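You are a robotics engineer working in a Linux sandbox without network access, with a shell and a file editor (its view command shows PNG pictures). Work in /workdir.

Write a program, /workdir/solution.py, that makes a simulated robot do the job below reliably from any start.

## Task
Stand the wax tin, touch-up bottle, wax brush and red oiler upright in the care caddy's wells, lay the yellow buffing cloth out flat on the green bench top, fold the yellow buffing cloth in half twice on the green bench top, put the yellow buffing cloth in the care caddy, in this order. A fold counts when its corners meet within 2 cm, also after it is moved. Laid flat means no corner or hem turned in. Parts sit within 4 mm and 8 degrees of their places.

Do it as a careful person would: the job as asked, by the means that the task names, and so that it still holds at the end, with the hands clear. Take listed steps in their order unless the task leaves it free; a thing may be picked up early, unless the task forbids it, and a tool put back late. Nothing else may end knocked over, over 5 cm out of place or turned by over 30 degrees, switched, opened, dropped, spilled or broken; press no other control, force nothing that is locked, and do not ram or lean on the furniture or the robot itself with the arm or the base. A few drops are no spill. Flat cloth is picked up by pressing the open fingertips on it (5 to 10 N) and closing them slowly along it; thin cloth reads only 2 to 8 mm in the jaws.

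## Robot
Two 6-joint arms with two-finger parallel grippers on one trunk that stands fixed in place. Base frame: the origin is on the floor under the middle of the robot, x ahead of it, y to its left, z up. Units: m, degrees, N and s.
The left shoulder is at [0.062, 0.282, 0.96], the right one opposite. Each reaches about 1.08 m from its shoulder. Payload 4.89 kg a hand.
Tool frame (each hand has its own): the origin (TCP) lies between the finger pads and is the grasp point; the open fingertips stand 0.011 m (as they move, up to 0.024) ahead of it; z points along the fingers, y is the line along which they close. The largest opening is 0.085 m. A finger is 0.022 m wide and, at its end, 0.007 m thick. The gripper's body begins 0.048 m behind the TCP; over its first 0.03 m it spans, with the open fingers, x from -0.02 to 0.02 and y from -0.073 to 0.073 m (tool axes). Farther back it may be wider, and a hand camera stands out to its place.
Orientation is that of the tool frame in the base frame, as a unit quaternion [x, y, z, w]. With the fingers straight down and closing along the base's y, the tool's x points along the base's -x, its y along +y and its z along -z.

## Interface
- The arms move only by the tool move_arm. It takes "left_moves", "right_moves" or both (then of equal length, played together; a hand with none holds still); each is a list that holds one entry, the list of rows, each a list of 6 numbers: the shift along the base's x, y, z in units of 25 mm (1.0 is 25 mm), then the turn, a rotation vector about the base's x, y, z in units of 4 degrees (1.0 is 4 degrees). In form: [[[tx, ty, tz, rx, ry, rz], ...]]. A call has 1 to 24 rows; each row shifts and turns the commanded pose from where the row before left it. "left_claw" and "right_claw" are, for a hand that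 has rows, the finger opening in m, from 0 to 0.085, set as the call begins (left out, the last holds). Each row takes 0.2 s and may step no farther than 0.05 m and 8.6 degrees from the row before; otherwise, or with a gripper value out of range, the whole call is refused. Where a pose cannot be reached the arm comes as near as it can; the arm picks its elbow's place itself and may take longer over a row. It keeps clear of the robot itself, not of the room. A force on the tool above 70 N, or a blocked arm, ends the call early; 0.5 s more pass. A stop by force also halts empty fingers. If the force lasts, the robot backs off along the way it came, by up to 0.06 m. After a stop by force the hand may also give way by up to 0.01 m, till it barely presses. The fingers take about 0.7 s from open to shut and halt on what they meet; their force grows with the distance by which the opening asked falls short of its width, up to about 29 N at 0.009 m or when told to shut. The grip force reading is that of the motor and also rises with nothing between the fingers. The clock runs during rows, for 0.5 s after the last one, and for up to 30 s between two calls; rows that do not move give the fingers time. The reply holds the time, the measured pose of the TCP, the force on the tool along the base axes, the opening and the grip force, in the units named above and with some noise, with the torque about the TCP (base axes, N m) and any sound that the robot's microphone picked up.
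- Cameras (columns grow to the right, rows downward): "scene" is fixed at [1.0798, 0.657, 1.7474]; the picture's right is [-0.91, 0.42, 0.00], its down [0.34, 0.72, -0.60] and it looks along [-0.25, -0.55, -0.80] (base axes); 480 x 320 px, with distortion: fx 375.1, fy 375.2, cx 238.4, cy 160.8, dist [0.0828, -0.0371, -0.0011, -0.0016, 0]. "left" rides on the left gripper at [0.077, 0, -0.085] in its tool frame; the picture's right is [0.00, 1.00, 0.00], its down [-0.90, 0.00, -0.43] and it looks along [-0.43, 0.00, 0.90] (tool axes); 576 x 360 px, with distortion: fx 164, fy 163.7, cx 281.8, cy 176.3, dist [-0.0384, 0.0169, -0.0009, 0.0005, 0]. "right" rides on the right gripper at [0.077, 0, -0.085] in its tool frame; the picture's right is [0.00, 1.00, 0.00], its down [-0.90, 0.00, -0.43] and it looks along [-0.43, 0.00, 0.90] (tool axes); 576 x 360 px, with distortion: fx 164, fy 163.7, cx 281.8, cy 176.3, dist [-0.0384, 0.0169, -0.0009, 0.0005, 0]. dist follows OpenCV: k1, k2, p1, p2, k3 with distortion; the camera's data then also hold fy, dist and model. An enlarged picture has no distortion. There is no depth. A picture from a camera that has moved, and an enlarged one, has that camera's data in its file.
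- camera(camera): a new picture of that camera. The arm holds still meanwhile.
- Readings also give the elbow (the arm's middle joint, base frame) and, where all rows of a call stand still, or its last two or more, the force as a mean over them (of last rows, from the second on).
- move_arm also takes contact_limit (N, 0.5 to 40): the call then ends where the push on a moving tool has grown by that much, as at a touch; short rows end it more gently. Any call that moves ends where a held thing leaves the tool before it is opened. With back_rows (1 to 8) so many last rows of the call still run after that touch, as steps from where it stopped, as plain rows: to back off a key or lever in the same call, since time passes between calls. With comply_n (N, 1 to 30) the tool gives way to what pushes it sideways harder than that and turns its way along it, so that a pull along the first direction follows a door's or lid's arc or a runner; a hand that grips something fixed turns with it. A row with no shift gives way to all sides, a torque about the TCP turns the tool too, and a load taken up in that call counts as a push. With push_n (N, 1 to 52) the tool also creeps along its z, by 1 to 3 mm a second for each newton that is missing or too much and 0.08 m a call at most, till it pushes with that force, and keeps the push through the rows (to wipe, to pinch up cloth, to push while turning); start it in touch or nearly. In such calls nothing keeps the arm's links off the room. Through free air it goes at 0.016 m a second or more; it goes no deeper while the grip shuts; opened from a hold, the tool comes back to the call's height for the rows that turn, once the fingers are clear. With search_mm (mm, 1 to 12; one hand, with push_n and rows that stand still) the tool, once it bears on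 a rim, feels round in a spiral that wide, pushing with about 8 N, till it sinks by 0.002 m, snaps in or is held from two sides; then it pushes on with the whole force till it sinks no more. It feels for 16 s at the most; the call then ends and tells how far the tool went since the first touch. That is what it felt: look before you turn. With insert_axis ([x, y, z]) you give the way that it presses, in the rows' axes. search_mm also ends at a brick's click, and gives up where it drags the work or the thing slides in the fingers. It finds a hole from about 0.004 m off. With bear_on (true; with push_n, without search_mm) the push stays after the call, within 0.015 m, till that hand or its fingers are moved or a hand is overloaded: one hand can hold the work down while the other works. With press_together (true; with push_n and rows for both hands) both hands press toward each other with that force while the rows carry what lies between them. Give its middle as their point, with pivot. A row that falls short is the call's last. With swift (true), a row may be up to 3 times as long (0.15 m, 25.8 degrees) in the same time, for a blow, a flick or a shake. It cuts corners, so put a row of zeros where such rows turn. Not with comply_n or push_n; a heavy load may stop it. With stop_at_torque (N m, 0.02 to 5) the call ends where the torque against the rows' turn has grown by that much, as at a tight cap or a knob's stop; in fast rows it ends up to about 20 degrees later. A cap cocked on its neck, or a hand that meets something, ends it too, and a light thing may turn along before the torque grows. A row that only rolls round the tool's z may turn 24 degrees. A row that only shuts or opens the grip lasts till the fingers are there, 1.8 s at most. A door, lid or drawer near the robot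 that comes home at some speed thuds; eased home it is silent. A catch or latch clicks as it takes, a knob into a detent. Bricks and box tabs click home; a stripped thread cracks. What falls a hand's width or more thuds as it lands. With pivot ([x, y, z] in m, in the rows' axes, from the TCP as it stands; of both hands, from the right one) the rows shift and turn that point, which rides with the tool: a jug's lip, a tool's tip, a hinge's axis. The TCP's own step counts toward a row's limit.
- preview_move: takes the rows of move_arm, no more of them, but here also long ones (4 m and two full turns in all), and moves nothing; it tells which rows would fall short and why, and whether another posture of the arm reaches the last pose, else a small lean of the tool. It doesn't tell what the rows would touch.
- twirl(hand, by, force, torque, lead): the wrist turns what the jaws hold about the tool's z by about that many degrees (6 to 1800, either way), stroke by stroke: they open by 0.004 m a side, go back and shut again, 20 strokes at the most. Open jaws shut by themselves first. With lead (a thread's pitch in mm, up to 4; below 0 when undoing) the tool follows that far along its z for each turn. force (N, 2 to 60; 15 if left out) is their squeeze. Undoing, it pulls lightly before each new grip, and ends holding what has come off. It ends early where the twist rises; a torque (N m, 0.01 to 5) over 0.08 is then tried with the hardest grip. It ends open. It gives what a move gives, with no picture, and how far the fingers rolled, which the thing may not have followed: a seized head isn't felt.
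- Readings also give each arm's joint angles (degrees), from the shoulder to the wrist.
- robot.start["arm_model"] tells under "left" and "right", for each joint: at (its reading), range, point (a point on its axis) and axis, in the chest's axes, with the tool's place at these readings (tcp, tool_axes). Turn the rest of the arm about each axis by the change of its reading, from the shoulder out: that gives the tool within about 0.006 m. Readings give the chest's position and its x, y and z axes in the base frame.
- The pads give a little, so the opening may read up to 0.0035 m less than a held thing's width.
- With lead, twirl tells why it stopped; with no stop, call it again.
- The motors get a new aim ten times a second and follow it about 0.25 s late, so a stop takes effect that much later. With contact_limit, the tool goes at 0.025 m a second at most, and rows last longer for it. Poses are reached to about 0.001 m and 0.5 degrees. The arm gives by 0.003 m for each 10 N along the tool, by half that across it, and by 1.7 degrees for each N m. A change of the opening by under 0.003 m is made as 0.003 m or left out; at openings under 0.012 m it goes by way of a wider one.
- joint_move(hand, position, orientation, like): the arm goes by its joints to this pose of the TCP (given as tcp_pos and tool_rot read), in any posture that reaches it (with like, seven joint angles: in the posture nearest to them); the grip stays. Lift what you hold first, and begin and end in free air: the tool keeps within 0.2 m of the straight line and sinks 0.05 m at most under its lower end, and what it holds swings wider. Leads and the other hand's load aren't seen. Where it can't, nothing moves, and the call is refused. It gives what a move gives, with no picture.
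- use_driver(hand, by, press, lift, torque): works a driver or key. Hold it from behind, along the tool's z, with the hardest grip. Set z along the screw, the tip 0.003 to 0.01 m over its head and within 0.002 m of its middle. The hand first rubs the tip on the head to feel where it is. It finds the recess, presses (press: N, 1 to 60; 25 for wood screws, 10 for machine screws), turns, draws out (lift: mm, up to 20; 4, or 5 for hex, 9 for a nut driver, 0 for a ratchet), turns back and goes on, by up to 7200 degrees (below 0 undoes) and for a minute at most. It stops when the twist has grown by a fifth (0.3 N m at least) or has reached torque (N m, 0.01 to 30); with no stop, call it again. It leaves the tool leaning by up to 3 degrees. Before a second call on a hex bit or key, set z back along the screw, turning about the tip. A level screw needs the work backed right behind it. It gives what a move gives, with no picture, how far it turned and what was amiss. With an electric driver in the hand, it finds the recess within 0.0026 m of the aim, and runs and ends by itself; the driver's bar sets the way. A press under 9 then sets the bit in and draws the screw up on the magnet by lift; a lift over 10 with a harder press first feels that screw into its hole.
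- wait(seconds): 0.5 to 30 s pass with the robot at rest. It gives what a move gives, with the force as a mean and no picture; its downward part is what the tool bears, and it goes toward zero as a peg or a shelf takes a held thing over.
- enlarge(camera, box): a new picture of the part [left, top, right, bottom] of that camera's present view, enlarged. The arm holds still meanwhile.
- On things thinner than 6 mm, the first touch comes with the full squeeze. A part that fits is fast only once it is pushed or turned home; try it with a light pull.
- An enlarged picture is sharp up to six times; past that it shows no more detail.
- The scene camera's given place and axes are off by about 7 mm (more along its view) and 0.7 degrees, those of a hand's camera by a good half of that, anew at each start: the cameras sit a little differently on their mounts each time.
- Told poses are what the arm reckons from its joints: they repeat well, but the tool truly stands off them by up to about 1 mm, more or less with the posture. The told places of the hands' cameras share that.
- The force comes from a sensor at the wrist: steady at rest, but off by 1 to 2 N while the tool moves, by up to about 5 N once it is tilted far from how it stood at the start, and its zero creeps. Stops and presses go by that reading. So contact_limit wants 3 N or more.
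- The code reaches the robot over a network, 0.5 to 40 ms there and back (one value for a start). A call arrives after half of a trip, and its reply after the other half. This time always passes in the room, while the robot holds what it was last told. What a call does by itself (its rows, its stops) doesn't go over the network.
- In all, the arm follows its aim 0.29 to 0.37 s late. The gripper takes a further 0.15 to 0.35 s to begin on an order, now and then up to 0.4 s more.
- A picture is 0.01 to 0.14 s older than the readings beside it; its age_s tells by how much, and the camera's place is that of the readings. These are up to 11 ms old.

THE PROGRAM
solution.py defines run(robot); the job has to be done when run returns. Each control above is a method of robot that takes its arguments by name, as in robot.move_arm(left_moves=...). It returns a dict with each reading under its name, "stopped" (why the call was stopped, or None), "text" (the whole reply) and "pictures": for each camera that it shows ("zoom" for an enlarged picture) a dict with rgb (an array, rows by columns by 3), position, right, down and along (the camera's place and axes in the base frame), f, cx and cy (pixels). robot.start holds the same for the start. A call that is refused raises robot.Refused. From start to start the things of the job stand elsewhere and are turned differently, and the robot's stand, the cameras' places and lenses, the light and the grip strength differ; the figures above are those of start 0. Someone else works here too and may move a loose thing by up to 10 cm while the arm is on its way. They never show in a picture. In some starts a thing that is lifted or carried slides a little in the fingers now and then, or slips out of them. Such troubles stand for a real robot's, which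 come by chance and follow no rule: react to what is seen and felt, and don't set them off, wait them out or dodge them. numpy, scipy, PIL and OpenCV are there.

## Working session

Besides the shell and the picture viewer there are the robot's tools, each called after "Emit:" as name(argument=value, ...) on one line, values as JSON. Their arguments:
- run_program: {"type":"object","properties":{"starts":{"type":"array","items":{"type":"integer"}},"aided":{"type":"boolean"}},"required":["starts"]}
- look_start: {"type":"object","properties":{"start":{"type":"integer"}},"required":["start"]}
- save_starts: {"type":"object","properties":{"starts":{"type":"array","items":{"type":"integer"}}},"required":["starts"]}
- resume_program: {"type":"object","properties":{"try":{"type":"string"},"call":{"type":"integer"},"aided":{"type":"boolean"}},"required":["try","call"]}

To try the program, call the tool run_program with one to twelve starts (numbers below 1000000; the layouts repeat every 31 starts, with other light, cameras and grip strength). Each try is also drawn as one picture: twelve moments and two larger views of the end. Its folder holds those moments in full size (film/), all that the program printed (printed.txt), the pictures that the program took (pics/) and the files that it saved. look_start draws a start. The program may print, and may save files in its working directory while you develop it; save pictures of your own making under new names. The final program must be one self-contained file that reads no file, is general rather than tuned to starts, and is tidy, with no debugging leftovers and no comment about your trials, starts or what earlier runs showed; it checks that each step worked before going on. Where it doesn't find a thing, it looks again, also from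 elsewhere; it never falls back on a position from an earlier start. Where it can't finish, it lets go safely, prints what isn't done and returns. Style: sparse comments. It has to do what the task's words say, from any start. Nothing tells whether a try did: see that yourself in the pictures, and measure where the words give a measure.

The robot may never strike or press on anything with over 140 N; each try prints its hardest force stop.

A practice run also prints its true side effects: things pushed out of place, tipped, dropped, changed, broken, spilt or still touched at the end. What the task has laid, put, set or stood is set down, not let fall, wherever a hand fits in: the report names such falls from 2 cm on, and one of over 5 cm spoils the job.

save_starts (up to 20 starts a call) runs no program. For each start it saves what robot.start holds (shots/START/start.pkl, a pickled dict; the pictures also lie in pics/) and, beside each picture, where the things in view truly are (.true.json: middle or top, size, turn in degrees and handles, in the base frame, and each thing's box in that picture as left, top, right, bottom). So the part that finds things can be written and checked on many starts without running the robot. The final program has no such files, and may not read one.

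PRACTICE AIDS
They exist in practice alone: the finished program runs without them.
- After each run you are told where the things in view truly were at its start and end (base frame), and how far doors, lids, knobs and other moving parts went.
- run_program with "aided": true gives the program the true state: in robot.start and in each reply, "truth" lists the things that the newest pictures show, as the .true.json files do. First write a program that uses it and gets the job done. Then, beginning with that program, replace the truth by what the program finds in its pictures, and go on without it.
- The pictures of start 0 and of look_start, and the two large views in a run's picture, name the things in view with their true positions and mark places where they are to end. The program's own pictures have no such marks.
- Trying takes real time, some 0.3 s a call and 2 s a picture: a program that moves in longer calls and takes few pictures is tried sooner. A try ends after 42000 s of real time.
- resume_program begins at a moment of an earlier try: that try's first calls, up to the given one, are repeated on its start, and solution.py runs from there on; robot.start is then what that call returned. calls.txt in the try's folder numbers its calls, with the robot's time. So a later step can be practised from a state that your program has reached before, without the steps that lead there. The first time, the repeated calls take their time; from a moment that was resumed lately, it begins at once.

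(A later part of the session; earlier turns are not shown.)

```bash
cd /workdir && cat src/g_clothsee.py src/h_cloth.py
```

```text
# ---------------------------------------------------------------- seeing the cloth

CLOTH = 0.336
Corner = namedtuple('Corner', 'point inward angle flaw')


def yellow_contour(view):
    red, blue, _ = view.tints().transpose(2, 0, 1)
    mask = cv2.morphologyEx(((red > .22) & (blue < -.27)).astype(np.uint8), cv2.MORPH_CLOSE, np.ones((3, 3), np.uint8))
    contours = cv2.findContours(mask, cv2.RETR_EXTERNAL, cv2.CHAIN_APPROX_NONE)[0]
    contour = max(contours, key=cv2.contourArea, default=None)
    if contour is None or cv2.contourArea(contour) < 150:
        raise Trouble('the cloth is not in view')
    return contour[:, 0].astype(float)


def outline(view, height=.002):
    """The cloth's outline on the bench, anticlockwise, a point every millimetre."""
    P = view.on(yellow_contour(view), BENCH_Z + height)
    P = gaussian_filter1d(P, 1., axis=0, mode='wrap')
    if cv2.contourArea(P[:, :2].astype(np.float32), True) < 0:
        P = P[::-1]
    P = np.vstack([P, P[:1]])
    along = np.r_[0, np.cumsum(norm(np.diff(P, axis=0)))]
    return np.stack([np.interp(np.arange(0, along[-1], .001), along, P[:, i]) for i in range(3)], -1)


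def area(P):
    return cv2.contourArea(P[:, :2].astype(np.float32))


def fit_line(points):
    """Middle, direction (first point to last) and scatter."""
    middle = points.mean(0)
    _, spread, axes = np.linalg.svd(points - middle, full_matrices=False)
    return middle, axes[0] * np.sign(axes[0] @ (points[-1] - points[0])), spread[1] / np.sqrt(len(points))


def meet(p, d, q, e):
    return p + d * cross(q - p, e)[2] / (cross(d, e)[2] + 1e-9)


def corners_of(view, P):
    """Pointed places of an outline, those most like a flat corner of the cloth first."""
    ahead, behind = np.roll(P, -16, 0) - P, np.roll(P, 16, 0) - P
    bend = np.where(np.cross(ahead, behind)[:, 2] > 0, angle(ahead, behind), 180)
    tints = view.tints()
    found = []
    for i in np.flatnonzero((bend == minimum_filter1d(bend, 25, mode='wrap')) & (bend < 145)):
        (p, d, rough_a), (q, e, rough_b) = [fit_line(P[(i + s * np.arange(5, 30)) % len(P)]) for s in (1, -1)]
        opening, inward = angle(d, e), unit(unit(p - P[i]) + unit(q - P[i]))
        near = P[(i + np.arange(-8, 9)) % len(P)]
        point = near[np.argmin(near @ inward)]
        around = point + .01 * heading(azimuth(-inward) + span(90, 30))
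        if (sample(tints, view.px(around))[:, 1] > -.2).mean() < .8:
            continue
        inside = point + np.vstack([r * heading(azimuth(inward) + span(30, 10)) for r in (.012, .02, .028, .036)])
        blunt = min(norm(near - meet(p, d, q, e)).min(), .02)
        flaw = (max(blunt - .0015, 0) / .002 + max(rough_a + rough_b - .0005, 0) / .001 + max(opening - 97, 0) / 12
                + max(78 - opening, 0) / 20 + sample(tints, view.px(inside))[:, 2].std() / .12)
        found.append(Corner(point, inward, opening, flaw))
    return sorted(found, key=lambda c: c.flaw)


def quadrangle(P):
    """The four corners, anticlockwise, of the straight sides that fit an outline best."""
    a = np.argmax(norm(P - P.mean(0)))
    P = np.roll(P, -a, 0)
    c = np.argmax(norm(P - P[0]))
    offset = np.cross(P[c] - P[0], P - P[0])[:, 2]
    ends = [0, np.argmin(offset), c, np.argmax(offset), len(P)]
    if min(np.diff(ends)) < 40:
        return None
    lines = [fit_line(P[i + (j - i) // 8:j - (j - i) // 8])[:2] for i, j in zip(ends, ends[1:])]
    return np.array([meet(*lines[i - 1], *lines[i]) for i in range(4)])


def sides(Q):
    return norm(np.roll(Q, -1, 0) - Q)


def bluntness(P, Q):
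    """How far the outline stays from each corner of its quadrangle."""
    return norm(P - Q[:, None]).min(1)


def misfit(P, short, long):
    """How far an outline is from a rectangle with sharp corners; up to 1 it is one."""
    Q = quadrangle(P)
    if Q is None:
        return 99.
    errors = min((np.roll(sides(Q), k) - (short, long, short, long) for k in (0, 1)), key=norm)
    skew = abs(norm(Q[0] - Q[2]) - norm(Q[1] - Q[3]))
    note('   shape', (sides(Q) * 1000).round(), 'blunt %.0f skew %.0f area %.3f' % (bluntness(P, Q).max() * 1000, skew * 1000, area(P) / CLOTH ** 2))  #DEV
    return max(bluntness(P, Q).max() / .008, abs(errors).max() / .009, skew / .03, abs(area(P) - area(Q)) / .002)


# ---------------------------------------------------------------- handling the cloth

JAW = .044
INSET = .032
ROUNDS = 12


def work_middle(world):
    """Where the cloth is to lie flat: at the front of the bench, left of the caddy."""
    caddy = caddy_points(world.caddy[None], cube(vec(0, 0), *CADDY_HALF), 0)[0, :, 1].max()
    return above((world.front + .2, min(max(caddy + .26, .11), world.left - .2)), 0)


def holds(rig, hand):
    return .0012 < rig.width(hand) < .025


def need_hold(rig, *hands):
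    for hand in hands:
        if not holds(rig, hand):
            raise Trouble(f'the cloth is not in the {hand} hand')


def survey(rig, spot, half=.25):
    """Look down on the cloth with the left hand; gives the picture and the outline."""
    rig.park('right')
    rig.rise(['left'], .12)
    for _ in range(3):
        eye = above((min(spot[0] + .02, .95), np.clip(spot[1], 0, .5)), .14 + half / 2)
        rig.move({'left': [pointing('left', eye, 0)]}, claw={'left': .085})
        view = rig.picture('left', cube(spot, half, half, 0))
        try:
            P = outline(view)
            if view.shows(P).all():
                break
        except Trouble:
            pass
        P = outline(rig.picture('left'))
        spot, half = (P.min(0) + P.max(0)) / 2, half + .04
    else:
        raise Trouble('the cloth is not wholly in view')
    show_cloth(rig, view, P)  #DEV
    return view, P


def on_cloth(point, yaw, lean, jaw):
    """The pose with both fingertips on the bench, either side of a point."""
    R = tool(yaw, lean)
    edge = .0095 * np.clip(lean / 10, -1, 1) * R[:, 0]
    return above(point, .001) - edge - tip(jaw) * R[:, 2], R


def corner_pose(rig, hand, corner, facing, jaw=JAW):
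    """Astride the hem that runs most nearly along a heading, clear of the corner's tip, the outer finger just off it."""
    half = np.clip(corner.angle / 2, 20, 45)
    options = [(abs(wrap(yaw - facing)) / 2 + abs(lean), side, yaw, lean) for side in (1, -1) for lean in range(-39, 40, 3)
               for yaw in azimuth(corner.inward) + side * half + vec(0, 180)]
    for _, side, yaw, lean in sorted(options):
        hem = azimuth(corner.inward) + side * half
        point = corner.point + INSET * heading(hem) + (jaw / 2 - .002) * heading(hem - 90 * side)
        pose = on_cloth(point, yaw, lean, jaw)
        if (reachable(hand, pose, 20) and reachable(hand, shifted(pose, .125 * UP), 12)
                and rig.world.clearance(arm_balls(hand, pose, jaw)) > .003):
            return pose
    raise Trouble(f'the {hand} hand cannot get at the corner at {corner.point.round(2)}')


def closer_look(rig, hand, corner):
    view = rig.picture(hand, cube(corner.point, .06, .06, 0))
    P = outline(view)
    if norm(P - corner.point).min() > .03:
        raise Trouble('the corner is not where it was')
    near = [c for c in corners_of(view, P) if norm(c.point - corner.point) < .035]
    corner = min(near, key=lambda c: c.flaw + norm(c.point - corner.point) / .015,
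                 default=corner._replace(point=P[np.argmin(norm(P - corner.point))]))
    show_corner(rig, hand, view, corner)  #DEV
    return corner


def touch_down(rig, poses, jaw):
    """Set the fingertips on the cloth; gives the poses at which they met it."""
    rig.move({hand: [shifted(pose, .05 * UP), shifted(pose, .012 * UP)] for hand, pose in poses.items()},
             .14, dict.fromkeys(poses, jaw))
    for hand, pose in poses.items():
        rig.move({hand: [shifted(pose, -.006 * UP)]}, touch=4)
    return {hand: (rig.pose(hand)[0] - pose[0])[2] * UP for hand, pose in poses.items()}


def press_and_close(rig, poses, jaw):
    """Press the open fingertips on the cloth and close them along it."""
    touch_down(rig, poses, jaw)
    rig.still(dict.fromkeys(poses, jaw), 1, push_n=7)
    rig.still(dict.fromkeys(poses, 0), 3, push_n=7)
    note('   pinch', *['%s %.4f lean %.0f' % (h, rig.width(h), angle(p[1][:, 2], -UP)) for h, p in poses.items()])  #DEV
    return all(holds(rig, hand) for hand in poses)


def pinch(rig, hand, corner, facing):
    """Take a corner, with a larger bite after each miss; gives the corner as last seen."""
    for jaw in (JAW, .054, .066):
        rig.rise([hand], .085)
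        rig.reach(hand, shifted(corner_pose(rig, hand, corner, facing, jaw), .09 * UP), .07)
        corner = closer_look(rig, hand, corner)
        if press_and_close(rig, {hand: corner_pose(rig, hand, corner, facing, jaw)}, jaw):
            return corner
        rig.still({hand: jaw})
    raise Trouble('the corner will not be pinched')


def let_go(rig, *hands, jaw=JAW):
    rig.still({hand: jaw for hand in hands}, 4)
    rig.rise(hands, .09, speed=.15)


def carry(rig, stops, speed=.2):
    """Lead the holding hands through stops: for each hand a list of (fingertip point, yaw)."""
    rig.move({hand: [pointing(hand, *stop) for stop in path] for hand, path in stops.items()}, speed)
    need_hold(rig, *stops)


def carry_between(rig, middles, length, speed=.15):
    """The same for both hands side by side, a length apart."""
    carry(rig, {hand: [(middle + vec(0, s * length / 2, 0), rig.yaw(hand)) for middle in middles]
                for hand, s in SIDE.items()}, speed)


def stretch(rig):
    """Hold the cloth up between the hands and draw it just taut; gives the span."""
    middle = work_middle(rig.world) + (-.03, 0, .35)
    slack = np.clip(norm(rig.tips('left') - rig.tips('right')) - .01, .21, .33)
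    rig.rise(SIDE, .06)
    line, start = rig.tips('left') - rig.tips('right'), (rig.tips('left') + rig.tips('right')) / 2
    length, slant = norm(line[:2]), azimuth(line)
    carry(rig, {hand: [(start + t * (middle - start) + s * (length + t * (slack - length)) / 2 * heading(slant + t * (90 - slant)),
                        rig.yaw(hand) + t * (90 - slant)) for t in (.25, .5, .75, 1)] for hand, s in SIDE.items()})
    rig.move({hand: [pointing(hand, middle + vec(0, s * .21, 0), rig.yaw(hand))] for hand, s in SIDE.items()}, .007, touch=3)
    need_hold(rig, *SIDE)
    length = norm(rig.tips('left') - rig.tips('right'))
    note('   taut %.3f' % length, rig.width('left'), rig.width('right'), 'yaws %.0f %.0f' % (rig.yaw('left'), rig.yaw('right')), 'F', rig.now['left_wrist_force'][1], rig.now['right_wrist_force'][1])  #DEV
    show_cloth(rig)  #DEV
    return length - .006


def hanging_length(rig, hand):
    """How far the cloth hangs below a hand, seen from the other one."""
    top = rig.tips(hand)
    view = rig.picture(OTHER[hand])
    rays = view.ray(yellow_contour(view))
    level = unit((top - view.pos) * (1, 1, 0))
    heights = view.pos[2] + rays[:, 2] * ((top - view.pos) @ level) / np.maximum(rays @ level, .1)
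    return float(np.clip(top[2] - heights.min(), .15, .46))


def take_tip(rig, hand, spot, way, facing):
    """Look round a spot and pinch the corner that sticks out farthest along a way."""
    rig.rise([hand], .1)
    rig.reach(hand, pointing(hand, above(spot + (.02, 0, 0) + .02 * way, .16), 0), .085)
    view = rig.picture(hand, cube(spot, .14, .14, 0))
    tips = [c for c in corners_of(view, outline(view)) if norm(c.point - spot) < .17 and c.inward @ way < 0]
    keep(view, tips, None, 'tip')  #DEV
    if not tips:
        raise Trouble('the end of the cloth is not to be seen')
    return pinch(rig, hand, max(tips, key=lambda c: c.point @ way / .012 - c.flaw), facing)


def draw_out(rig, corner):
    """Hang the cloth up, trail it and take its end, hand over hand, till opposite corners are held."""
    hand = 'left'
    corner = pinch(rig, hand, corner, azimuth(corner.inward) + 30)
    for last in (False, False, False, True):
        way = vec(0, SIDE[hand], 0)
        spot = above((rig.world.front + .15, min(work_middle(rig.world)[1] - .14 * SIDE[hand], .32)), 0)
        yaw = wrap(rig.yaw(hand) + azimuth(-way) - azimuth(corner.inward))
        watch = spot + (-.22, 0, .24) - .16 * way
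        rig.rise([hand], .12)
        rig.reach(OTHER[hand], (watch, tool(azimuth(spot - watch), 65)), .085)
        rig.move({hand: [pointing(hand, above(spot, .48), yaw)]}, rest=2)
        need_hold(rig, hand)
        length = hanging_length(rig, hand)
        note('   hangs %.3f' % length, hand)  #DEV
        show_cloth(rig)  #DEV
        whole = last or length > .365
        stops = [(0, length + .01), (.08, length - .05), (.22, length - .1), (.3, max(length - .22, .06))]
        carry(rig, {hand: [(above(spot + ahead * way, height), yaw) for ahead, height in stops]}, .16)
        if not whole:
            carry(rig, {hand: [(above(spot + .3 * way, .012), yaw)]})
            let_go(rig, hand)
            rig.park(hand)
        hand = OTHER[hand]
        corner = take_tip(rig, hand, spot + .06 * way, -way, -60 * SIDE[hand])
        if whole:
            return


def take_hem(rig, length):
    """Lay the cloth down doubled over the held diagonal and move the left hand to its far corner."""
    middle = work_middle(rig.world)
    carry_between(rig, [middle + (x, 0, z) for x, z in ((0, .29), (-.06, .21), (-.14, .05), (-.14, .008))], length)
    let_go(rig, 'left')
    show_cloth(rig)  #DEV
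    take_tip(rig, 'left', middle + (.04, 0, 0), vec(1, 0, 0), -135)


def lay_away(rig, length):
    """With a hem taut between the hands, draw the cloth over the front edge onto the bench."""
    edge = above((rig.world.front, work_middle(rig.world)[1]), 0)
    carry_between(rig, [edge + (x, 0, z) for x, z in ((-.04, .345), (-.04, .26), (.32, .008))], length)
    show_cloth(rig)  #DEV
    let_go(rig, *SIDE)


def lay_toward(rig, length):
    """Trail the cloth toward the front edge and let the held hem drop over it, so that the pinches open."""
    edge = above((rig.world.front, work_middle(rig.world)[1]), 0)
    far = min(np.sqrt(1.06 ** 2 - (edge[1] - length / 2 + .42) ** 2) + .06 - edge[0], .37)
    carry_between(rig, [edge + (far, 0, .345)], length, .18)
    rig.call('wait', seconds=1.)
    carry_between(rig, [edge + (x, 0, z) for x, z in ((far, .325), (far - .12, .25), (.02, .04), (-.04, .005))], length, .2)
    show_cloth(rig)  #DEV
    let_go(rig, *SIDE, jaw=.05)


def draw_back(rig):
    """Press the fingertips on the far corners and draw the overhanging cloth onto the bench."""
    Q = quadrangle(survey(rig, work_middle(rig.world) - (.04, 0, 0))[1])
    if Q is None:
        raise Trouble('the cloth shows no far hem')
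    left, right = [max(Q, key=lambda q: q[0] + s * q[1]) for s in SIDE.values()]
    middle, slant, half = (left + right) / 2, azimuth(left - right), norm(left - right) / 2 - .035
    if half < .07:
        raise Trouble('the far hem is bunched up')
    start, end = {}, {}
    for hand, s in SIDE.items():
        here = middle - .03 * heading(slant - 90) + s * half * heading(slant)
        there = vec(rig.world.front + CLOTH, middle[1] + s * (half + .001), 0)
        poses = [[on_cloth(point, radial(hand, there), lean, .03) for point in (here, there)] for lean in range(0, 50, 3)]
        start[hand], end[hand] = next((pair for pair in poses if reachable(hand, shifted(pair[1], .07 * UP))), poses[-1])
    depth = touch_down(rig, start, .03)
    rig.move({hand: [shifted(end[hand], depth[hand])] for hand in SIDE}, .06, rest=1, push_n=4)
    rig.rise(SIDE, .07)


def brush_out(rig, corner, inward):
    """Stroke outward just above the cloth, so that a corner that has curled up lies down again."""
    hand = 'left' if corner[1] > work_middle(rig.world)[1] else 'right'
    yaw = radial(hand, corner) + wrap(azimuth(inward) + 90 - radial(hand, corner), 180)
    end = pointing(hand, above(corner + .006 * inward, .001), yaw)
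    start = shifted(end, .06 * inward)
    rig.park(OTHER[hand])
    rig.rise([hand], .08)
    clear = touch_down(rig, {hand: start}, 0)[hand] + .003 * UP
    rig.move({hand: [shifted(start, clear), shifted(end, clear)]}, .05, rest=10)
    rig.rise([hand], .08)


def hem_pairs(rig, corners):
    """Pairs of corners (left hand's, right hand's) that may end one hem, likeliest first."""
    pairs = []
    for a in corners:
        for b in corners:
            line = a.point - b.point
            way = np.sign(cross(line, a.inward + b.inward)[2])
            if .2 < norm(line) < CLOTH + .03 and 10 < azimuth(line) < 150:
                try:
                    poses = [corner_pose(rig, hand, c, azimuth(-SIDE[hand] * line)) for hand, c in zip(SIDE, (a, b))]
                except Trouble:
                    continue
                if gap(*[arm_balls(hand, pose, .07) for hand, pose in zip(SIDE, poses)]) > .025:
                    square = (angle(a.inward, heading(azimuth(-line) - 45 * way))
                              + angle(b.inward, heading(azimuth(line) + 45 * way)))
                    askew = sum(abs(R[:, 1] @ unit(line)) for _, R in poses)
                    pairs.append((a.flaw + b.flaw + abs(CLOTH - norm(line)) / .04 + square / 40 + 2 * askew + way, a, b))
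    return sorted(pairs, key=lambda pair: pair[0])


def give_up_hold(rig):
    """Lower whatever the hands still hold onto the bench, let it go and draw back."""
    middle = work_middle(rig.world)
    hands = [hand for hand in SIDE if holds(rig, hand)]
    empty = [hand for hand in SIDE if hand not in hands]
    if empty:
        rig.still({hand: max(rig.width(hand), .05) for hand in empty})
        rig.park(*empty)
    if any(rig.tips(hand)[2] > BENCH_Z + .03 for hand in hands):
        rig.move({hand: [pointing(hand, middle + (0, SIDE[hand] * .115, height), rig.yaw(hand))
                         for height in (max(rig.tips(hand)[2] - BENCH_Z, .04), .02)] for hand in hands}, .15)
    if hands:
        let_go(rig, *hands, jaw=.05)
        rig.park(*hands)


def inspect(rig):
    """Look at the cloth and, if it lies open, stroke out its blunt corners."""
    view, P = survey(rig, work_middle(rig.world))
    Q = quadrangle(P)
    if Q is not None and area(P) > .93 * CLOTH ** 2 and (bluntness(P, Q) > .008).any():
        misfit(P, CLOTH, CLOTH)  #DEV
        for corner in Q[bluntness(P, Q) > .008]:
            note('   brush')  #DEV
            brush_out(rig, corner, unit(Q.mean(0) - corner))
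        view, P = survey(rig, work_middle(rig.world))
    return view, P


def spread(rig):
    """Lay the cloth out flat; gives its corners."""
    mishaps, turned_over = 0, True
    for attempt in range(ROUNDS):
        try:
            view, P = inspect(rig)
            note('ROUND', attempt, 'call', rig.n)  #DEV
            if misfit(P, CLOTH, CLOTH) < 1 + .1 * max(attempt - 4, 0):
                return quadrangle(P)
            corners = corners_of(view, P)
            pairs = hem_pairs(rig, corners[:8]) if area(P) > .6 * CLOTH ** 2 else []
            note('   flaws', [round(float(c.flaw), 1) for c in corners[:5]], 'pairs', [(round(float(p[0]), 1), round(float(p[1].point[0] + p[2].point[0]) / 2, 2)) for p in pairs[:3]])  #DEV
            if pairs:
                _, a, b = pairs[mishaps % len(pairs)]
                pinch(rig, 'left', a, azimuth(b.point - a.point))
                pinch(rig, 'right', b, azimuth(a.point - b.point))
            elif corners:
                draw_out(rig, corners[mishaps % len(corners)])
            else:
                raise Trouble('the cloth shows no corner')
            length = stretch(rig)
            if length > .315:
                take_hem(rig, length)
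                pairs, length = [], stretch(rig)
            # Laying away turns the cloth over, which brings up what is tucked under.
            turned_over = not (pairs and turned_over)
            note('   lay', 'away' if turned_over else 'toward')  #DEV
            if turned_over:
                lay_away(rig, length)
            else:
                lay_toward(rig, length)
                draw_back(rig)
            mishaps = 0
        except Trouble as trouble:
            note('TROUBLE', trouble)  #DEV
            mishaps += 1
            give_up_hold(rig)
    raise Trouble('the cloth does not lie flat')
```

```bash
cd /workdir && cat src/i_fold.py dev/x10.py dev/att.py devlib.py 2>/dev/null; cat dev/devlib.py dev/build.sh dev/sm3.sh dev/mk4.py dev/mock.py
```

```text
# ---------------------------------------------------------------- folding and stowing

HALF = CLOTH / 2
BITE = .028


def line_poses(rig, ends, way, moves, jaw, stiff):
    """Cost and poses for both hands astride the ends of a line, fit for the moves that follow.

    stiff tells for each end how much it matters that the fingers stand upright there.
    """
    def options(hand, end):
        poses = [(stiff[end] * abs(lean) / 12 + abs(wrap(yaw - radial(hand, ends[end]))) / 120, on_cloth(ends[end], yaw, lean, jaw))
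                 for yaw in azimuth(way) + vec(90, -90) for lean in range(-40, 41, 4)]
        return [(cost, pose) for cost, pose in poses if rig.world.clearance(arm_balls(hand, pose, jaw)) > .003
                and all(reachable(hand, shifted(pose, move), 14) for move in moves)]

    pairs = [(a + b, {'left': left, 'right': right}) for end in (0, 1)
             for rights in [options('right', 1 - end)] for a, left in options('left', end) for b, right in rights]
    for cost, poses in sorted(pairs, key=lambda pair: pair[0]):
        if all(gap(*[arm_balls(hand, shifted(pose, move), jaw) for hand, pose in poses.items()]) > .016 for move in moves):
            return cost, poses, moves
    return np.inf, None, None


def plan_fold(rig, Q, way, shift, jaw, open_side=None):
    """How to pinch both ends of the line that halves the cloth, lift it and lay it down along a way."""
    Q = min((np.roll(Q, k, 0) for k in range(4)), key=lambda Q: angle(Q[1] - Q[0], way))
    ends = np.array([Q[0] + Q[1], Q[2] + Q[3]]) / 2
    along = unit(ends[1] - ends[0])
    layered = vec(0, 0) if open_side is None else 1. * (vec(-1, 1) * (along @ open_side) > 0)
    ends += ((.016 + .008 * layered) * (1, -1))[:, None] * along
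    way = cross(along, UP)
    stops = ((0, 0), (0, HALF + .025), (shift - .28, HALF + .015), (shift - .17, HALF - .04), (shift, .006))
    return line_poses(rig, ends, way, [ahead * way + height * UP for ahead, height in stops], jaw, 1 + 5 * layered)


def fold(rig, plans, jaw):
    cost, poses, moves = min(plans, key=lambda plan: plan[0])
    if poses is None:
        raise Trouble('the hands cannot both get at the fold line')
    note('   fold', moves[-1].round(2), {h: (p[0][:2].round(2).tolist(), round(attitude(h, p)[0]), round(norm(attitude(h, p)[1]))) for h, p in poses.items()})  #DEV
    rig.park(*SIDE)
    for hand in sorted(poses, key=lambda hand: -poses[hand][0][0]):
        rig.reach(hand, shifted(poses[hand], .09 * UP), jaw)
    if not press_and_close(rig, poses, jaw):
        raise Trouble('the fold line will not be pinched')
    rig.move({hand: [shifted(pose, move) for move in moves[1:3]] for hand, pose in poses.items()}, .12, rest=3)
    show_cloth(rig)  #DEV
    need_hold(rig, *SIDE)
    rig.move({hand: [shifted(pose, move) for move in moves[3:]] for hand, pose in poses.items()}, .1)
    let_go(rig, *SIDE, jaw=.03)
    return unit(moves[-1] - moves[-2] - (moves[-1] - moves[-2])[2] * UP)


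def fold_twice(rig, Q):
    """Fold the flat cloth sideways, then toward the robot; gives the corners of the folded cloth."""
    way = fold(rig, [plan_fold(rig, Q, vec(0, s, 0), .12, .05) for s in (1, -1)], .05)
    P = survey(rig, Q.mean(0) + .05 * way, .22)[1]
    note('FOLD1', rig.n, round(misfit(P, HALF, CLOTH), 1))  #DEV
    Q = quadrangle(P)
    fold(rig, [plan_fold(rig, Q, vec(-1, 0, 0), Q.mean(0)[0] - rig.world.front - .055, .056, -way)], .056)
    P = survey(rig, above((rig.world.front + .12, Q.mean(0)[1]), 0), .16)[1]
    note('FOLD2', rig.n, round(misfit(P, HALF, HALF), 1))  #DEV
    return quadrangle(P)


def slide_to_edge(rig, Q):
    """Press two fingertips on the folded cloth and slide it till its spine juts over the front edge."""
    left, right = [min(Q, key=lambda q: q[0] - s * q[1]) for s in SIDE.values()]
    spine, slant = (left + right) / 2, azimuth(left - right) - 90
    goal = above((rig.world.front - BITE - .005, np.clip(spine[1], .03, .2)), 0)
    start, end = on_cloth(spine + .065 * heading(slant), slant, 0, .07), on_cloth(goal + (.065, 0, 0), 0, 0, .07)
    rig.park('right')
    depth = touch_down(rig, {'left': start}, .07)['left']
    rig.move({'left': [shifted(end, depth)]}, .05, push_n=4)
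    rig.rise(['left'], .1, speed=.12)
    return goal


def tray_path(rig, start):
    """The best way from a pose to trail the hanging cloth over the rim into the tray and draw back."""
    middle = in_caddy(rig.world.caddy, 0, TRAY_ROW, FLOOR_Z)
    hang, outward = HALF - BITE, radial('right', middle)
    options = [((along == 90) - lean / 25 + tilt / 12 + abs(wrap(yaw + facing - outward)) / 200, yaw, facing, lean, tilt)
               for along in (0, 180, 90) for yaw in [rig.world.caddy[2] + along]
               for facing in (90, -90) for lean in range(-20, 41, 10) for tilt in (0, 8, 16, 24)]
    for _, yaw, facing, lean, tilt in sorted(options):
        way, R = heading(yaw), turn(heading(outward - 90), tilt) @ tool(yaw + facing, lean, yaw + 180)
        end = middle + (TRAY_HALF - .015 - BITE) * way + .012 * UP
        last = end - tip(0) * R[:, 2], R
        if not reachable('right', last, 20) or rig.world.clearance(arm_balls('right', last, .03), ['caddy']) < .004:
            continue
        try:
            path = [pointing('right', middle + ahead * way + height * UP, yaw + facing)
                    for ahead, height in ((-.16, hang + .11), (-.15, hang), (-.06, hang - .02))]
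        except Trouble:
            continue
        back = .015 * UP - .04 * R[:, 2]
        path += [last, shifted(last, back), shifted(last, back + .06 * UP)]
        if not rig.fault(rig.track({'right': path}, .24, {'right': start}), {'right': .03}, ['caddy']):
            note('   tray way %.0f lean %d tilt %d' % (wrap(yaw - rig.world.caddy[2]), lean, tilt))  #DEV
            return path
    raise Trouble('the right hand cannot bring the cloth into the caddy')


def stow(rig, spine):
    """Take the jutting spine by its faces and trail the folded cloth into the tray."""
    def level(lean, *by):
        R = tool(90, lean, 0)
        return vec(rig.world.front - .005, spine[1], BENCH_Z + .003) + by - tip(0) * R[:, 2], R

    rig.park('left')
    lift = [level(80, 0, 0, .03), level(45, .04, 0, .13), level(10, .1, -.02, .25)]
    path = tray_path(rig, lift[-1])
    rig.move({'right': [level(20, -.06, 0, .18), level(80, -.06, 0, .02), level(80, -.05, 0, -.01)]}, claw={'right': .08})
    rig.move({'right': [level(80, -.005, 0, -.01), level(80, -.002, 0, .012)]}, .08)
    keep(rig.picture('right', cube(spine, .09, .09, .05)), tag='level')  #DEV
    rig.still({'right': 0}, 4)
    note('   level grip', rig.width('right'))  #DEV
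    need_hold(rig, 'right')
    rig.move({'right': lift}, .12)
    show_cloth(rig)  #DEV
    rig.move({'right': path[:2]}, .15, rest=3)
    show_cloth(rig)  #DEV
    need_hold(rig, 'right')
    rig.move({'right': path[2:4]}, .1, skip=['caddy'])
    rig.still({'right': .03}, 4)
    rig.move({'right': path[4:]}, .1, skip=['caddy'])

def cloth_job(rig):
    Q=spread(rig); note('FLAT',rig.n)
    Q=fold_twice(rig,Q)
    spine=slide_to_edge(rig,Q); show_cloth(rig); note('SLID',rig.n)
    stow(rig,spine)
    rig.rise(['right'],.16); keep(rig.picture('right',cube(in_caddy(rig.world.caddy,0,TRAY_ROW,FLOOR_Z),.16,.16,0)),tag='survey'); show_cloth(rig); note('STOWED'); rig.park('right')
def run(robot):
    if robot.start['time_s']>1: return cloth_job(attach(robot))
    rig=Rig(robot)
    for h in SIDE: rig.calibrate(h)
    find_things(rig)
    for name in ITEMS: stand_in_well(rig,name)
    note('ITEMS DONE',rig.n,rig.now['time_s']); rig.world.posts.pop('cloth',0)
    cloth_job(rig)

def attach(robot):
    rig=Rig(robot); rig.lens={}
    for h in ('scene','left','right'): rig.lens[h]=robot.camera(camera=h)['pictures'][h]
    rig.now=robot.wait(seconds=.5); true_world(rig)
    free=[h for h in SIDE if rig.width(h)>.03]
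    if free: rig.rise(free,.12); rig.still({h:.085 for h in free},4)
    for h in free: rig.calibrate(h)
    for h in SIDE:
        v=View(rig.lens[h]); T=v.tints().reshape(-1,3); g=T[(T[:,0]<-.1)&(T[:,1]<-.02)&(T[:,1]>-.4)&(T[:,2]>3.6)]
        rig.green[h]=np.median(g,0)
    note('ITEMS DONE',work_middle(rig.world),rig.green['left'].round(2),rig.green['right'].round(2)); return rig
def own(rig):
    rig.picture('scene'); return np.array(true(rig,'cloth')['own_corners'])


import time
_T0=time.time()
def note(*a):
    with open('log.txt','a') as f: f.write(' '.join(map(str,a))+'\n')
Rig.n=0; Rig.truth=None
def trace(rig,control,r):
    rig.n+=1
    if r.get('truth'): rig.truth=r['truth']
    extra=[l for l in r['text'].split('\n') if not l.startswith(('time_s','left_','right_','chest','left joints','right joints','taken','stops so far')) and 'times; it has' not in l and 'as much as was asked' not in l]
    if extra: note('   !',rig.n,control,' | '.join(extra)[:260])
def true(rig,name,key='centre'):
    return next((t for t in rig.truth or [] if name in t['name'] and key in t),None)
_K=[0]
def keep(view,marks=(),line=None,tag=''):
    im=view.rgb[...,::-1].copy()
    if line is not None: cv2.polylines(im,[view.px(line).round().astype(np.int32)],True,(255,0,255),1)
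    for c in marks:
        a,b=view.px(np.array([c.point,c.point+.02*c.inward])).round().astype(int); cv2.line(im,tuple(a),tuple(b),(255,0,0),1,cv2.LINE_AA); cv2.putText(im,'%.1f'%c.flaw,tuple(a+(4,-4)),0,.5,(255,255,255),1,cv2.LINE_AA)
    _K[0]+=1; cv2.imwrite('v%02d_%s.jpg'%(_K[0],tag),im)
def show_cloth(rig,view=None,P=None):
    if view is not None: keep(view,corners_of(view,P)[:5],None,'survey')
    elif rig.truth: rig.picture('scene')
    t=true(rig,'cloth')
    if t: note('   cloth',[[round(1000*x) for x in (c[0],c[1],c[2]-.74)] for c in t['own_corners']],t['lies_open'],'top',round(1000*(t['top_z']-.74)),'t=%.0f/%.0f'%(rig.now['time_s'],time.time()-_T0))
def show_corner(rig,hand,view,c):
    keep(view,[c],None,hand); t=true(rig,'cloth'); s=''
    if t:
        C=np.array(t['own_corners']); k=np.argmin(norm(C-c.point)); s='true %d off %s'%(k,((C[k]-c.point)*1000).round())
    note('   corner',hand,c.point[:2].round(3),'az %.0f angle %.0f flaw %.1f'%(azimuth(c.inward),c.angle,c.flaw),s)
def true_world(rig):
    rig.picture('scene'); W=rig.world; b=true(rig,'bench','top')['top']; c=true(rig,'caddy')
    W.front,W.back,W.right,W.left=b[0]-.325,b[0]+.325,b[1]-.52,b[1]+.52; W.caddy=vec(*c['centre'][:2],c['yaw'])
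    for n,r,h,u in (('tin',.028,.041,-.0747),('bottle',.018,.086,-.0075),('brush',.013,.083,.0451),('oiler',.011,.084,.0911)):
        W.posts[n]=[(*in_caddy(W.caddy,u,WELL_ROW,0)[:2],r,FLOOR_Z+h)]
import pickle
_V=[]
def save(kind,rig,view,**k):
    _V.append(0); pickle.dump(dict(kind=kind,view=dict(view.__dict__),truth=rig.truth,poses={h:(*rig.pose(h),rig.width(h)) for h in SIDE},**k),open('d%02d.pkl'%len(_V),'wb'))
def off_truth(rig,name,foot):
    t=true(rig,name); return '' if not t else 'true '+str(((vec(*t['centre'][:2],t['foot_top_z'][0])-foot)*1000).round(1))
#!/bin/bash
# build.sh MAIN : dev build of solution.py
cd /workdir
cat src/[a-y]_*.py dev/devlib.py $@ dev/guard2.py > solution.py && python3 -c "import solution"
cd /workdir; h=$1; shift; for s in $@; do echo "$s $(python3 -W ignore dev/mock.py $s /workdir/dev/$h 2>&1| tail -2 | tr '\n' ' ') $(grep -E '^(TROUBLE|Trouble|[A-Za-z]*Error|<run|   fold|   tray|STOWED)' /tmp/mock/log.txt | cut -c1-130 | tr '\n' ' ')"; done 2>&1 | cut -c1-420
def find_things(rig):
    W=rig.world; rig.rise(SIDE,.14); rig.picture('scene')
    for offsets in ({'right': -.26, 'left': .26}, {'left': .46, 'right': 0}):
        for hand, y in offsets.items(): rig.reach(hand, (vec(.8,y,1.06), tool(0, 8)), .085)
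    for h in SIDE: rig.green[h]=vec(np.log(74/96),np.log(82/96),4.42)
    b=true(rig,'bench','top')['top']; c=true(rig,'caddy'); W.front,W.back,W.right,W.left=b[0]-.325,b[0]+.325,b[1]-.52,b[1]+.52
    W.caddy=vec(*c['centre'][:2],c['yaw']) if c else vec(.9,-.25,30)
    for n in ITEMS: W.place(n,well(W,n))
_S={'n':0,'st':'heap'}; _rp=Rig.__init__
def _init(self,r):
    global RIG; RIG=self; _rp(self,r)
Rig.__init__=_init
def _after(name,fn):
    old=globals()[name]
    def new(*a,**k):
        r=old(*a,**k); fn(r); return r
    globals()[name]=new
L=.167
def _f(*p): M=work_middle(RIG.world)+UP*.002; return np.array([M+(x,y,0) for x,y in p])
def _set(*p): _S['p']=_f(*p)
_after('lay_away',lambda r:_set((.1,L),(-L,L),(-L,-L),(.1,-L)))
_after('lay_toward',lambda r:_set((.05,L),(-.2,L),(-.2,-L),(.05,-L)))
_after('draw_back',lambda r:_set((L,L-.03),(L-.03,L),(-L+.03,L),(-L,L-.03),(-L,-L+.03),(-L+.03,-L),(L-.03,-L),(L,-L+.03)))
_after('brush_out',lambda r:_set((L,L),(-L,L),(-L,-L),(L,-L)))
def _fo(w):
    if abs(w[1])>.5: _S['y']=y=.055*w[1]; _set((L,y+L/2),(-L,y+L/2),(-L,y-L/2),(L,y-L/2))
    else: y=_S['y']; _set((0,y+L/2),(-L,y+L/2),(-L,y-L/2),(0,y-L/2))
_after('fold',_fo)
def _poly(names):
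    m.wide=.005
    if 'p' not in _S: _set((.1,.18),(.05,.1),(.06,-.05),(.13,-.05),(.15,.12))
    if 'hanging_length' in names:
        _S['h']=_S.get('h',0)+1; T=RIG.tips('left' if holds(RIG,'left') else 'right'); k=1 if _S['h']>1+HOPS else .7; return np.array([T,T+(-.04,.04,-.3*k),T+(0,0,-.44*k),T+(.04,-.04,-.3*k)])
    elif 'take_hem' in names and 'pinch' not in names: _set((.08,0),(-.12,.2),(-.12,-.2))
    elif 'draw_out' in names and 'pinch' not in names: s=1 if _S['h']%2 else -1; _set((-.05,-.08*s),(0,-.03*s),(0,.1*s),(-.1,.1*s),(-.1,-.03*s))
    return _S['p']
m.poly=_poly; HOPS=int(__import__('sys').argv[1])%2
_mv=Rig.move
def _move(rig,paths,speed=.24,*a,**k):
    if speed==.007:
        _S['s']=_S.get('s',0)+1; L=.39 if _S['s']==1 else .27; mid=(rig.tips('left')+rig.tips('right'))/2
        return _mv(rig,{h:[pointing(h,mid+vec(0,s*L/2,0),rig.yaw(h))] for h,s in SIDE.items()})
    return _mv(rig,paths,speed,*a,**k)
Rig.move=_move
import sys,pickle,json,runpy,os,numpy as np
from scipy.spatial.transform import Rotation as Rot
L={}; exec(open('/workdir/dev/lib0.py').read(),L); exec(open('/workdir/dev/lib1.py').read(),L)
class Refused(Exception): pass
class Mock:
    Refused=Refused
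    def __init__(s,n):
        s.start=pickle.load(open(f'/workdir/shots/{n}/start.pkl','rb')); T={}
        for c in ['scene','left','right']:
            for t in json.load(open(f'/workdir/shots/{n}/pics/000_{c}.true.json'))['things']: T[(t['name'],'top' in t)]=t
        s.truth=list(T.values()); s.start['truth']=s.truth; s.t=0
        s.P={h:[np.array(s.start[h+'_tcp_pos']),Rot.from_quat(s.start[h+'_tool_rot']).as_matrix(),.085] for h in ('left','right')}
    def reply(s,text='',stopped=None):
        r=dict(s.start); r.pop('pictures'); r.update(text=text or 'time_s',stopped=stopped,time_s=round(s.t,1),pictures={})
        for h,(p,R,w) in s.P.items():
            q=L['joints'](h,p,R)
            r.update({h+'_tcp_pos':p.round(4).tolist(),h+'_tool_rot':Rot.from_matrix(R).as_quat().tolist(),h+'_grip_width':w,h+'_mean force':[0,0,0]})
        return r
    def move_arm(s,**k):
        hs=[h for h in s.P if h+'_moves' in k]; n=len(k[hs[0]+'_moves'][0]); assert 1<=n<=24 and all(len(k[h+'_moves'][0])==n for h in hs)
        for h in hs:
            a=np.array(k[h+'_moves'][0]); assert np.isfinite(a).all(); f=3 if k.get('swift') else 1
            if np.linalg.norm(a[:,:3],axis=1).max()>2*f or np.linalg.norm(a[:,3:],axis=1).max()>2.15*f: raise Refused('row too long')
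            if h+'_claw' in k: assert 0<=k[h+'_claw']<=.085; s.P[h][2]=max(k[h+'_claw'],.002 if not hasattr(s,'wide') else s.wide)
        s.t+=.5
        for i in range(n):
            s.t+=.2
            for h in hs:
                a=np.array(k[h+'_moves'][0][i]); p=s.P[h][0]+a[:3]*.025; R=Rot.from_rotvec(np.radians(a[3:]*4)).as_matrix()@s.P[h][1]
                q=L['joints'](h,p,R)
                if q is None or (q<L['LIMITS'][:,0]).any() or (q>L['LIMITS'][:,1]).any():
                    print('MOCK out of reach',h,p.round(3),R[:,2].round(2),q,'t',round(s.t,1)); return s.reply('out of reach')
                if (p+R[:,2]*L['tip'](s.P[h][2]))[2]<.7405 and a[2]<0 and R[2,2]<-.7:
                    if 'contact_limit' not in k: print('MOCK hit bench',h,p.round(3))
                    return s.reply('as much as was asked','touch')
                s.P[h][:2]=p,R
            A,B=[L['arm_balls'](h,*s.P[h]) for h in ('left','right')]
            d=(np.linalg.norm(A[:,None,:3]-B[:,:3],axis=2)-A[:,3:4]-B[:,3]).min()
            if d<.01 and i%4==0: print('MOCK arms close %.3f'%d,s.P['left'][0].round(2),s.P['right'][0].round(2))
        return s.reply()
    def camera(s,camera):
        d=dict(s.start['pictures'][camera])
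        if camera!='scene':
            p,R,_=s.P[camera]; d.update(position=p+R@[.077,0,-.085],right=R[:,1],down=R@[-.903,0,-.43],along=R@[-.43,0,.903])
            if hasattr(s,'poly'):
                import cv2,inspect
                names=[f.function for f in inspect.stack(0)]
                if 'calibrate' not in names:
                    v=L['View'](d); im=np.full_like(d['rgb'],(70,92,78)); poly=s.poly(names)
                    P=np.vstack([np.linspace(a,b,20) for a,b in zip(poly,np.roll(poly,-1,0))])
                    cv2.fillPoly(im,[(v.px(P)*16).astype(np.int32)],(190,155,50),cv2.LINE_AA,4); d['rgb']=im
        return dict(text='time_s',stopped=None,pictures={camera:d},truth=s.truth)
    def enlarge(s,camera,box):
        r=s.camera(camera); r['pictures']={'zoom':r['pictures'][camera]}; return r
    def wait(s,seconds): s.t+=seconds; return s.reply()
if __name__=='__main__':
    os.makedirs('/tmp/mock',exist_ok=True); os.chdir('/tmp/mock'); open('log.txt','w')
    G=runpy.run_path('/workdir/solution.py'); m=Mock(int(sys.argv[1]))
    if len(sys.argv)>2: G['run'].__globals__['m']=m; exec(open(sys.argv[2]).read() if os.path.exists(sys.argv[2]) else sys.argv[2],G['run'].__globals__)
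    G['run'](m); print('sim',m.t)
```

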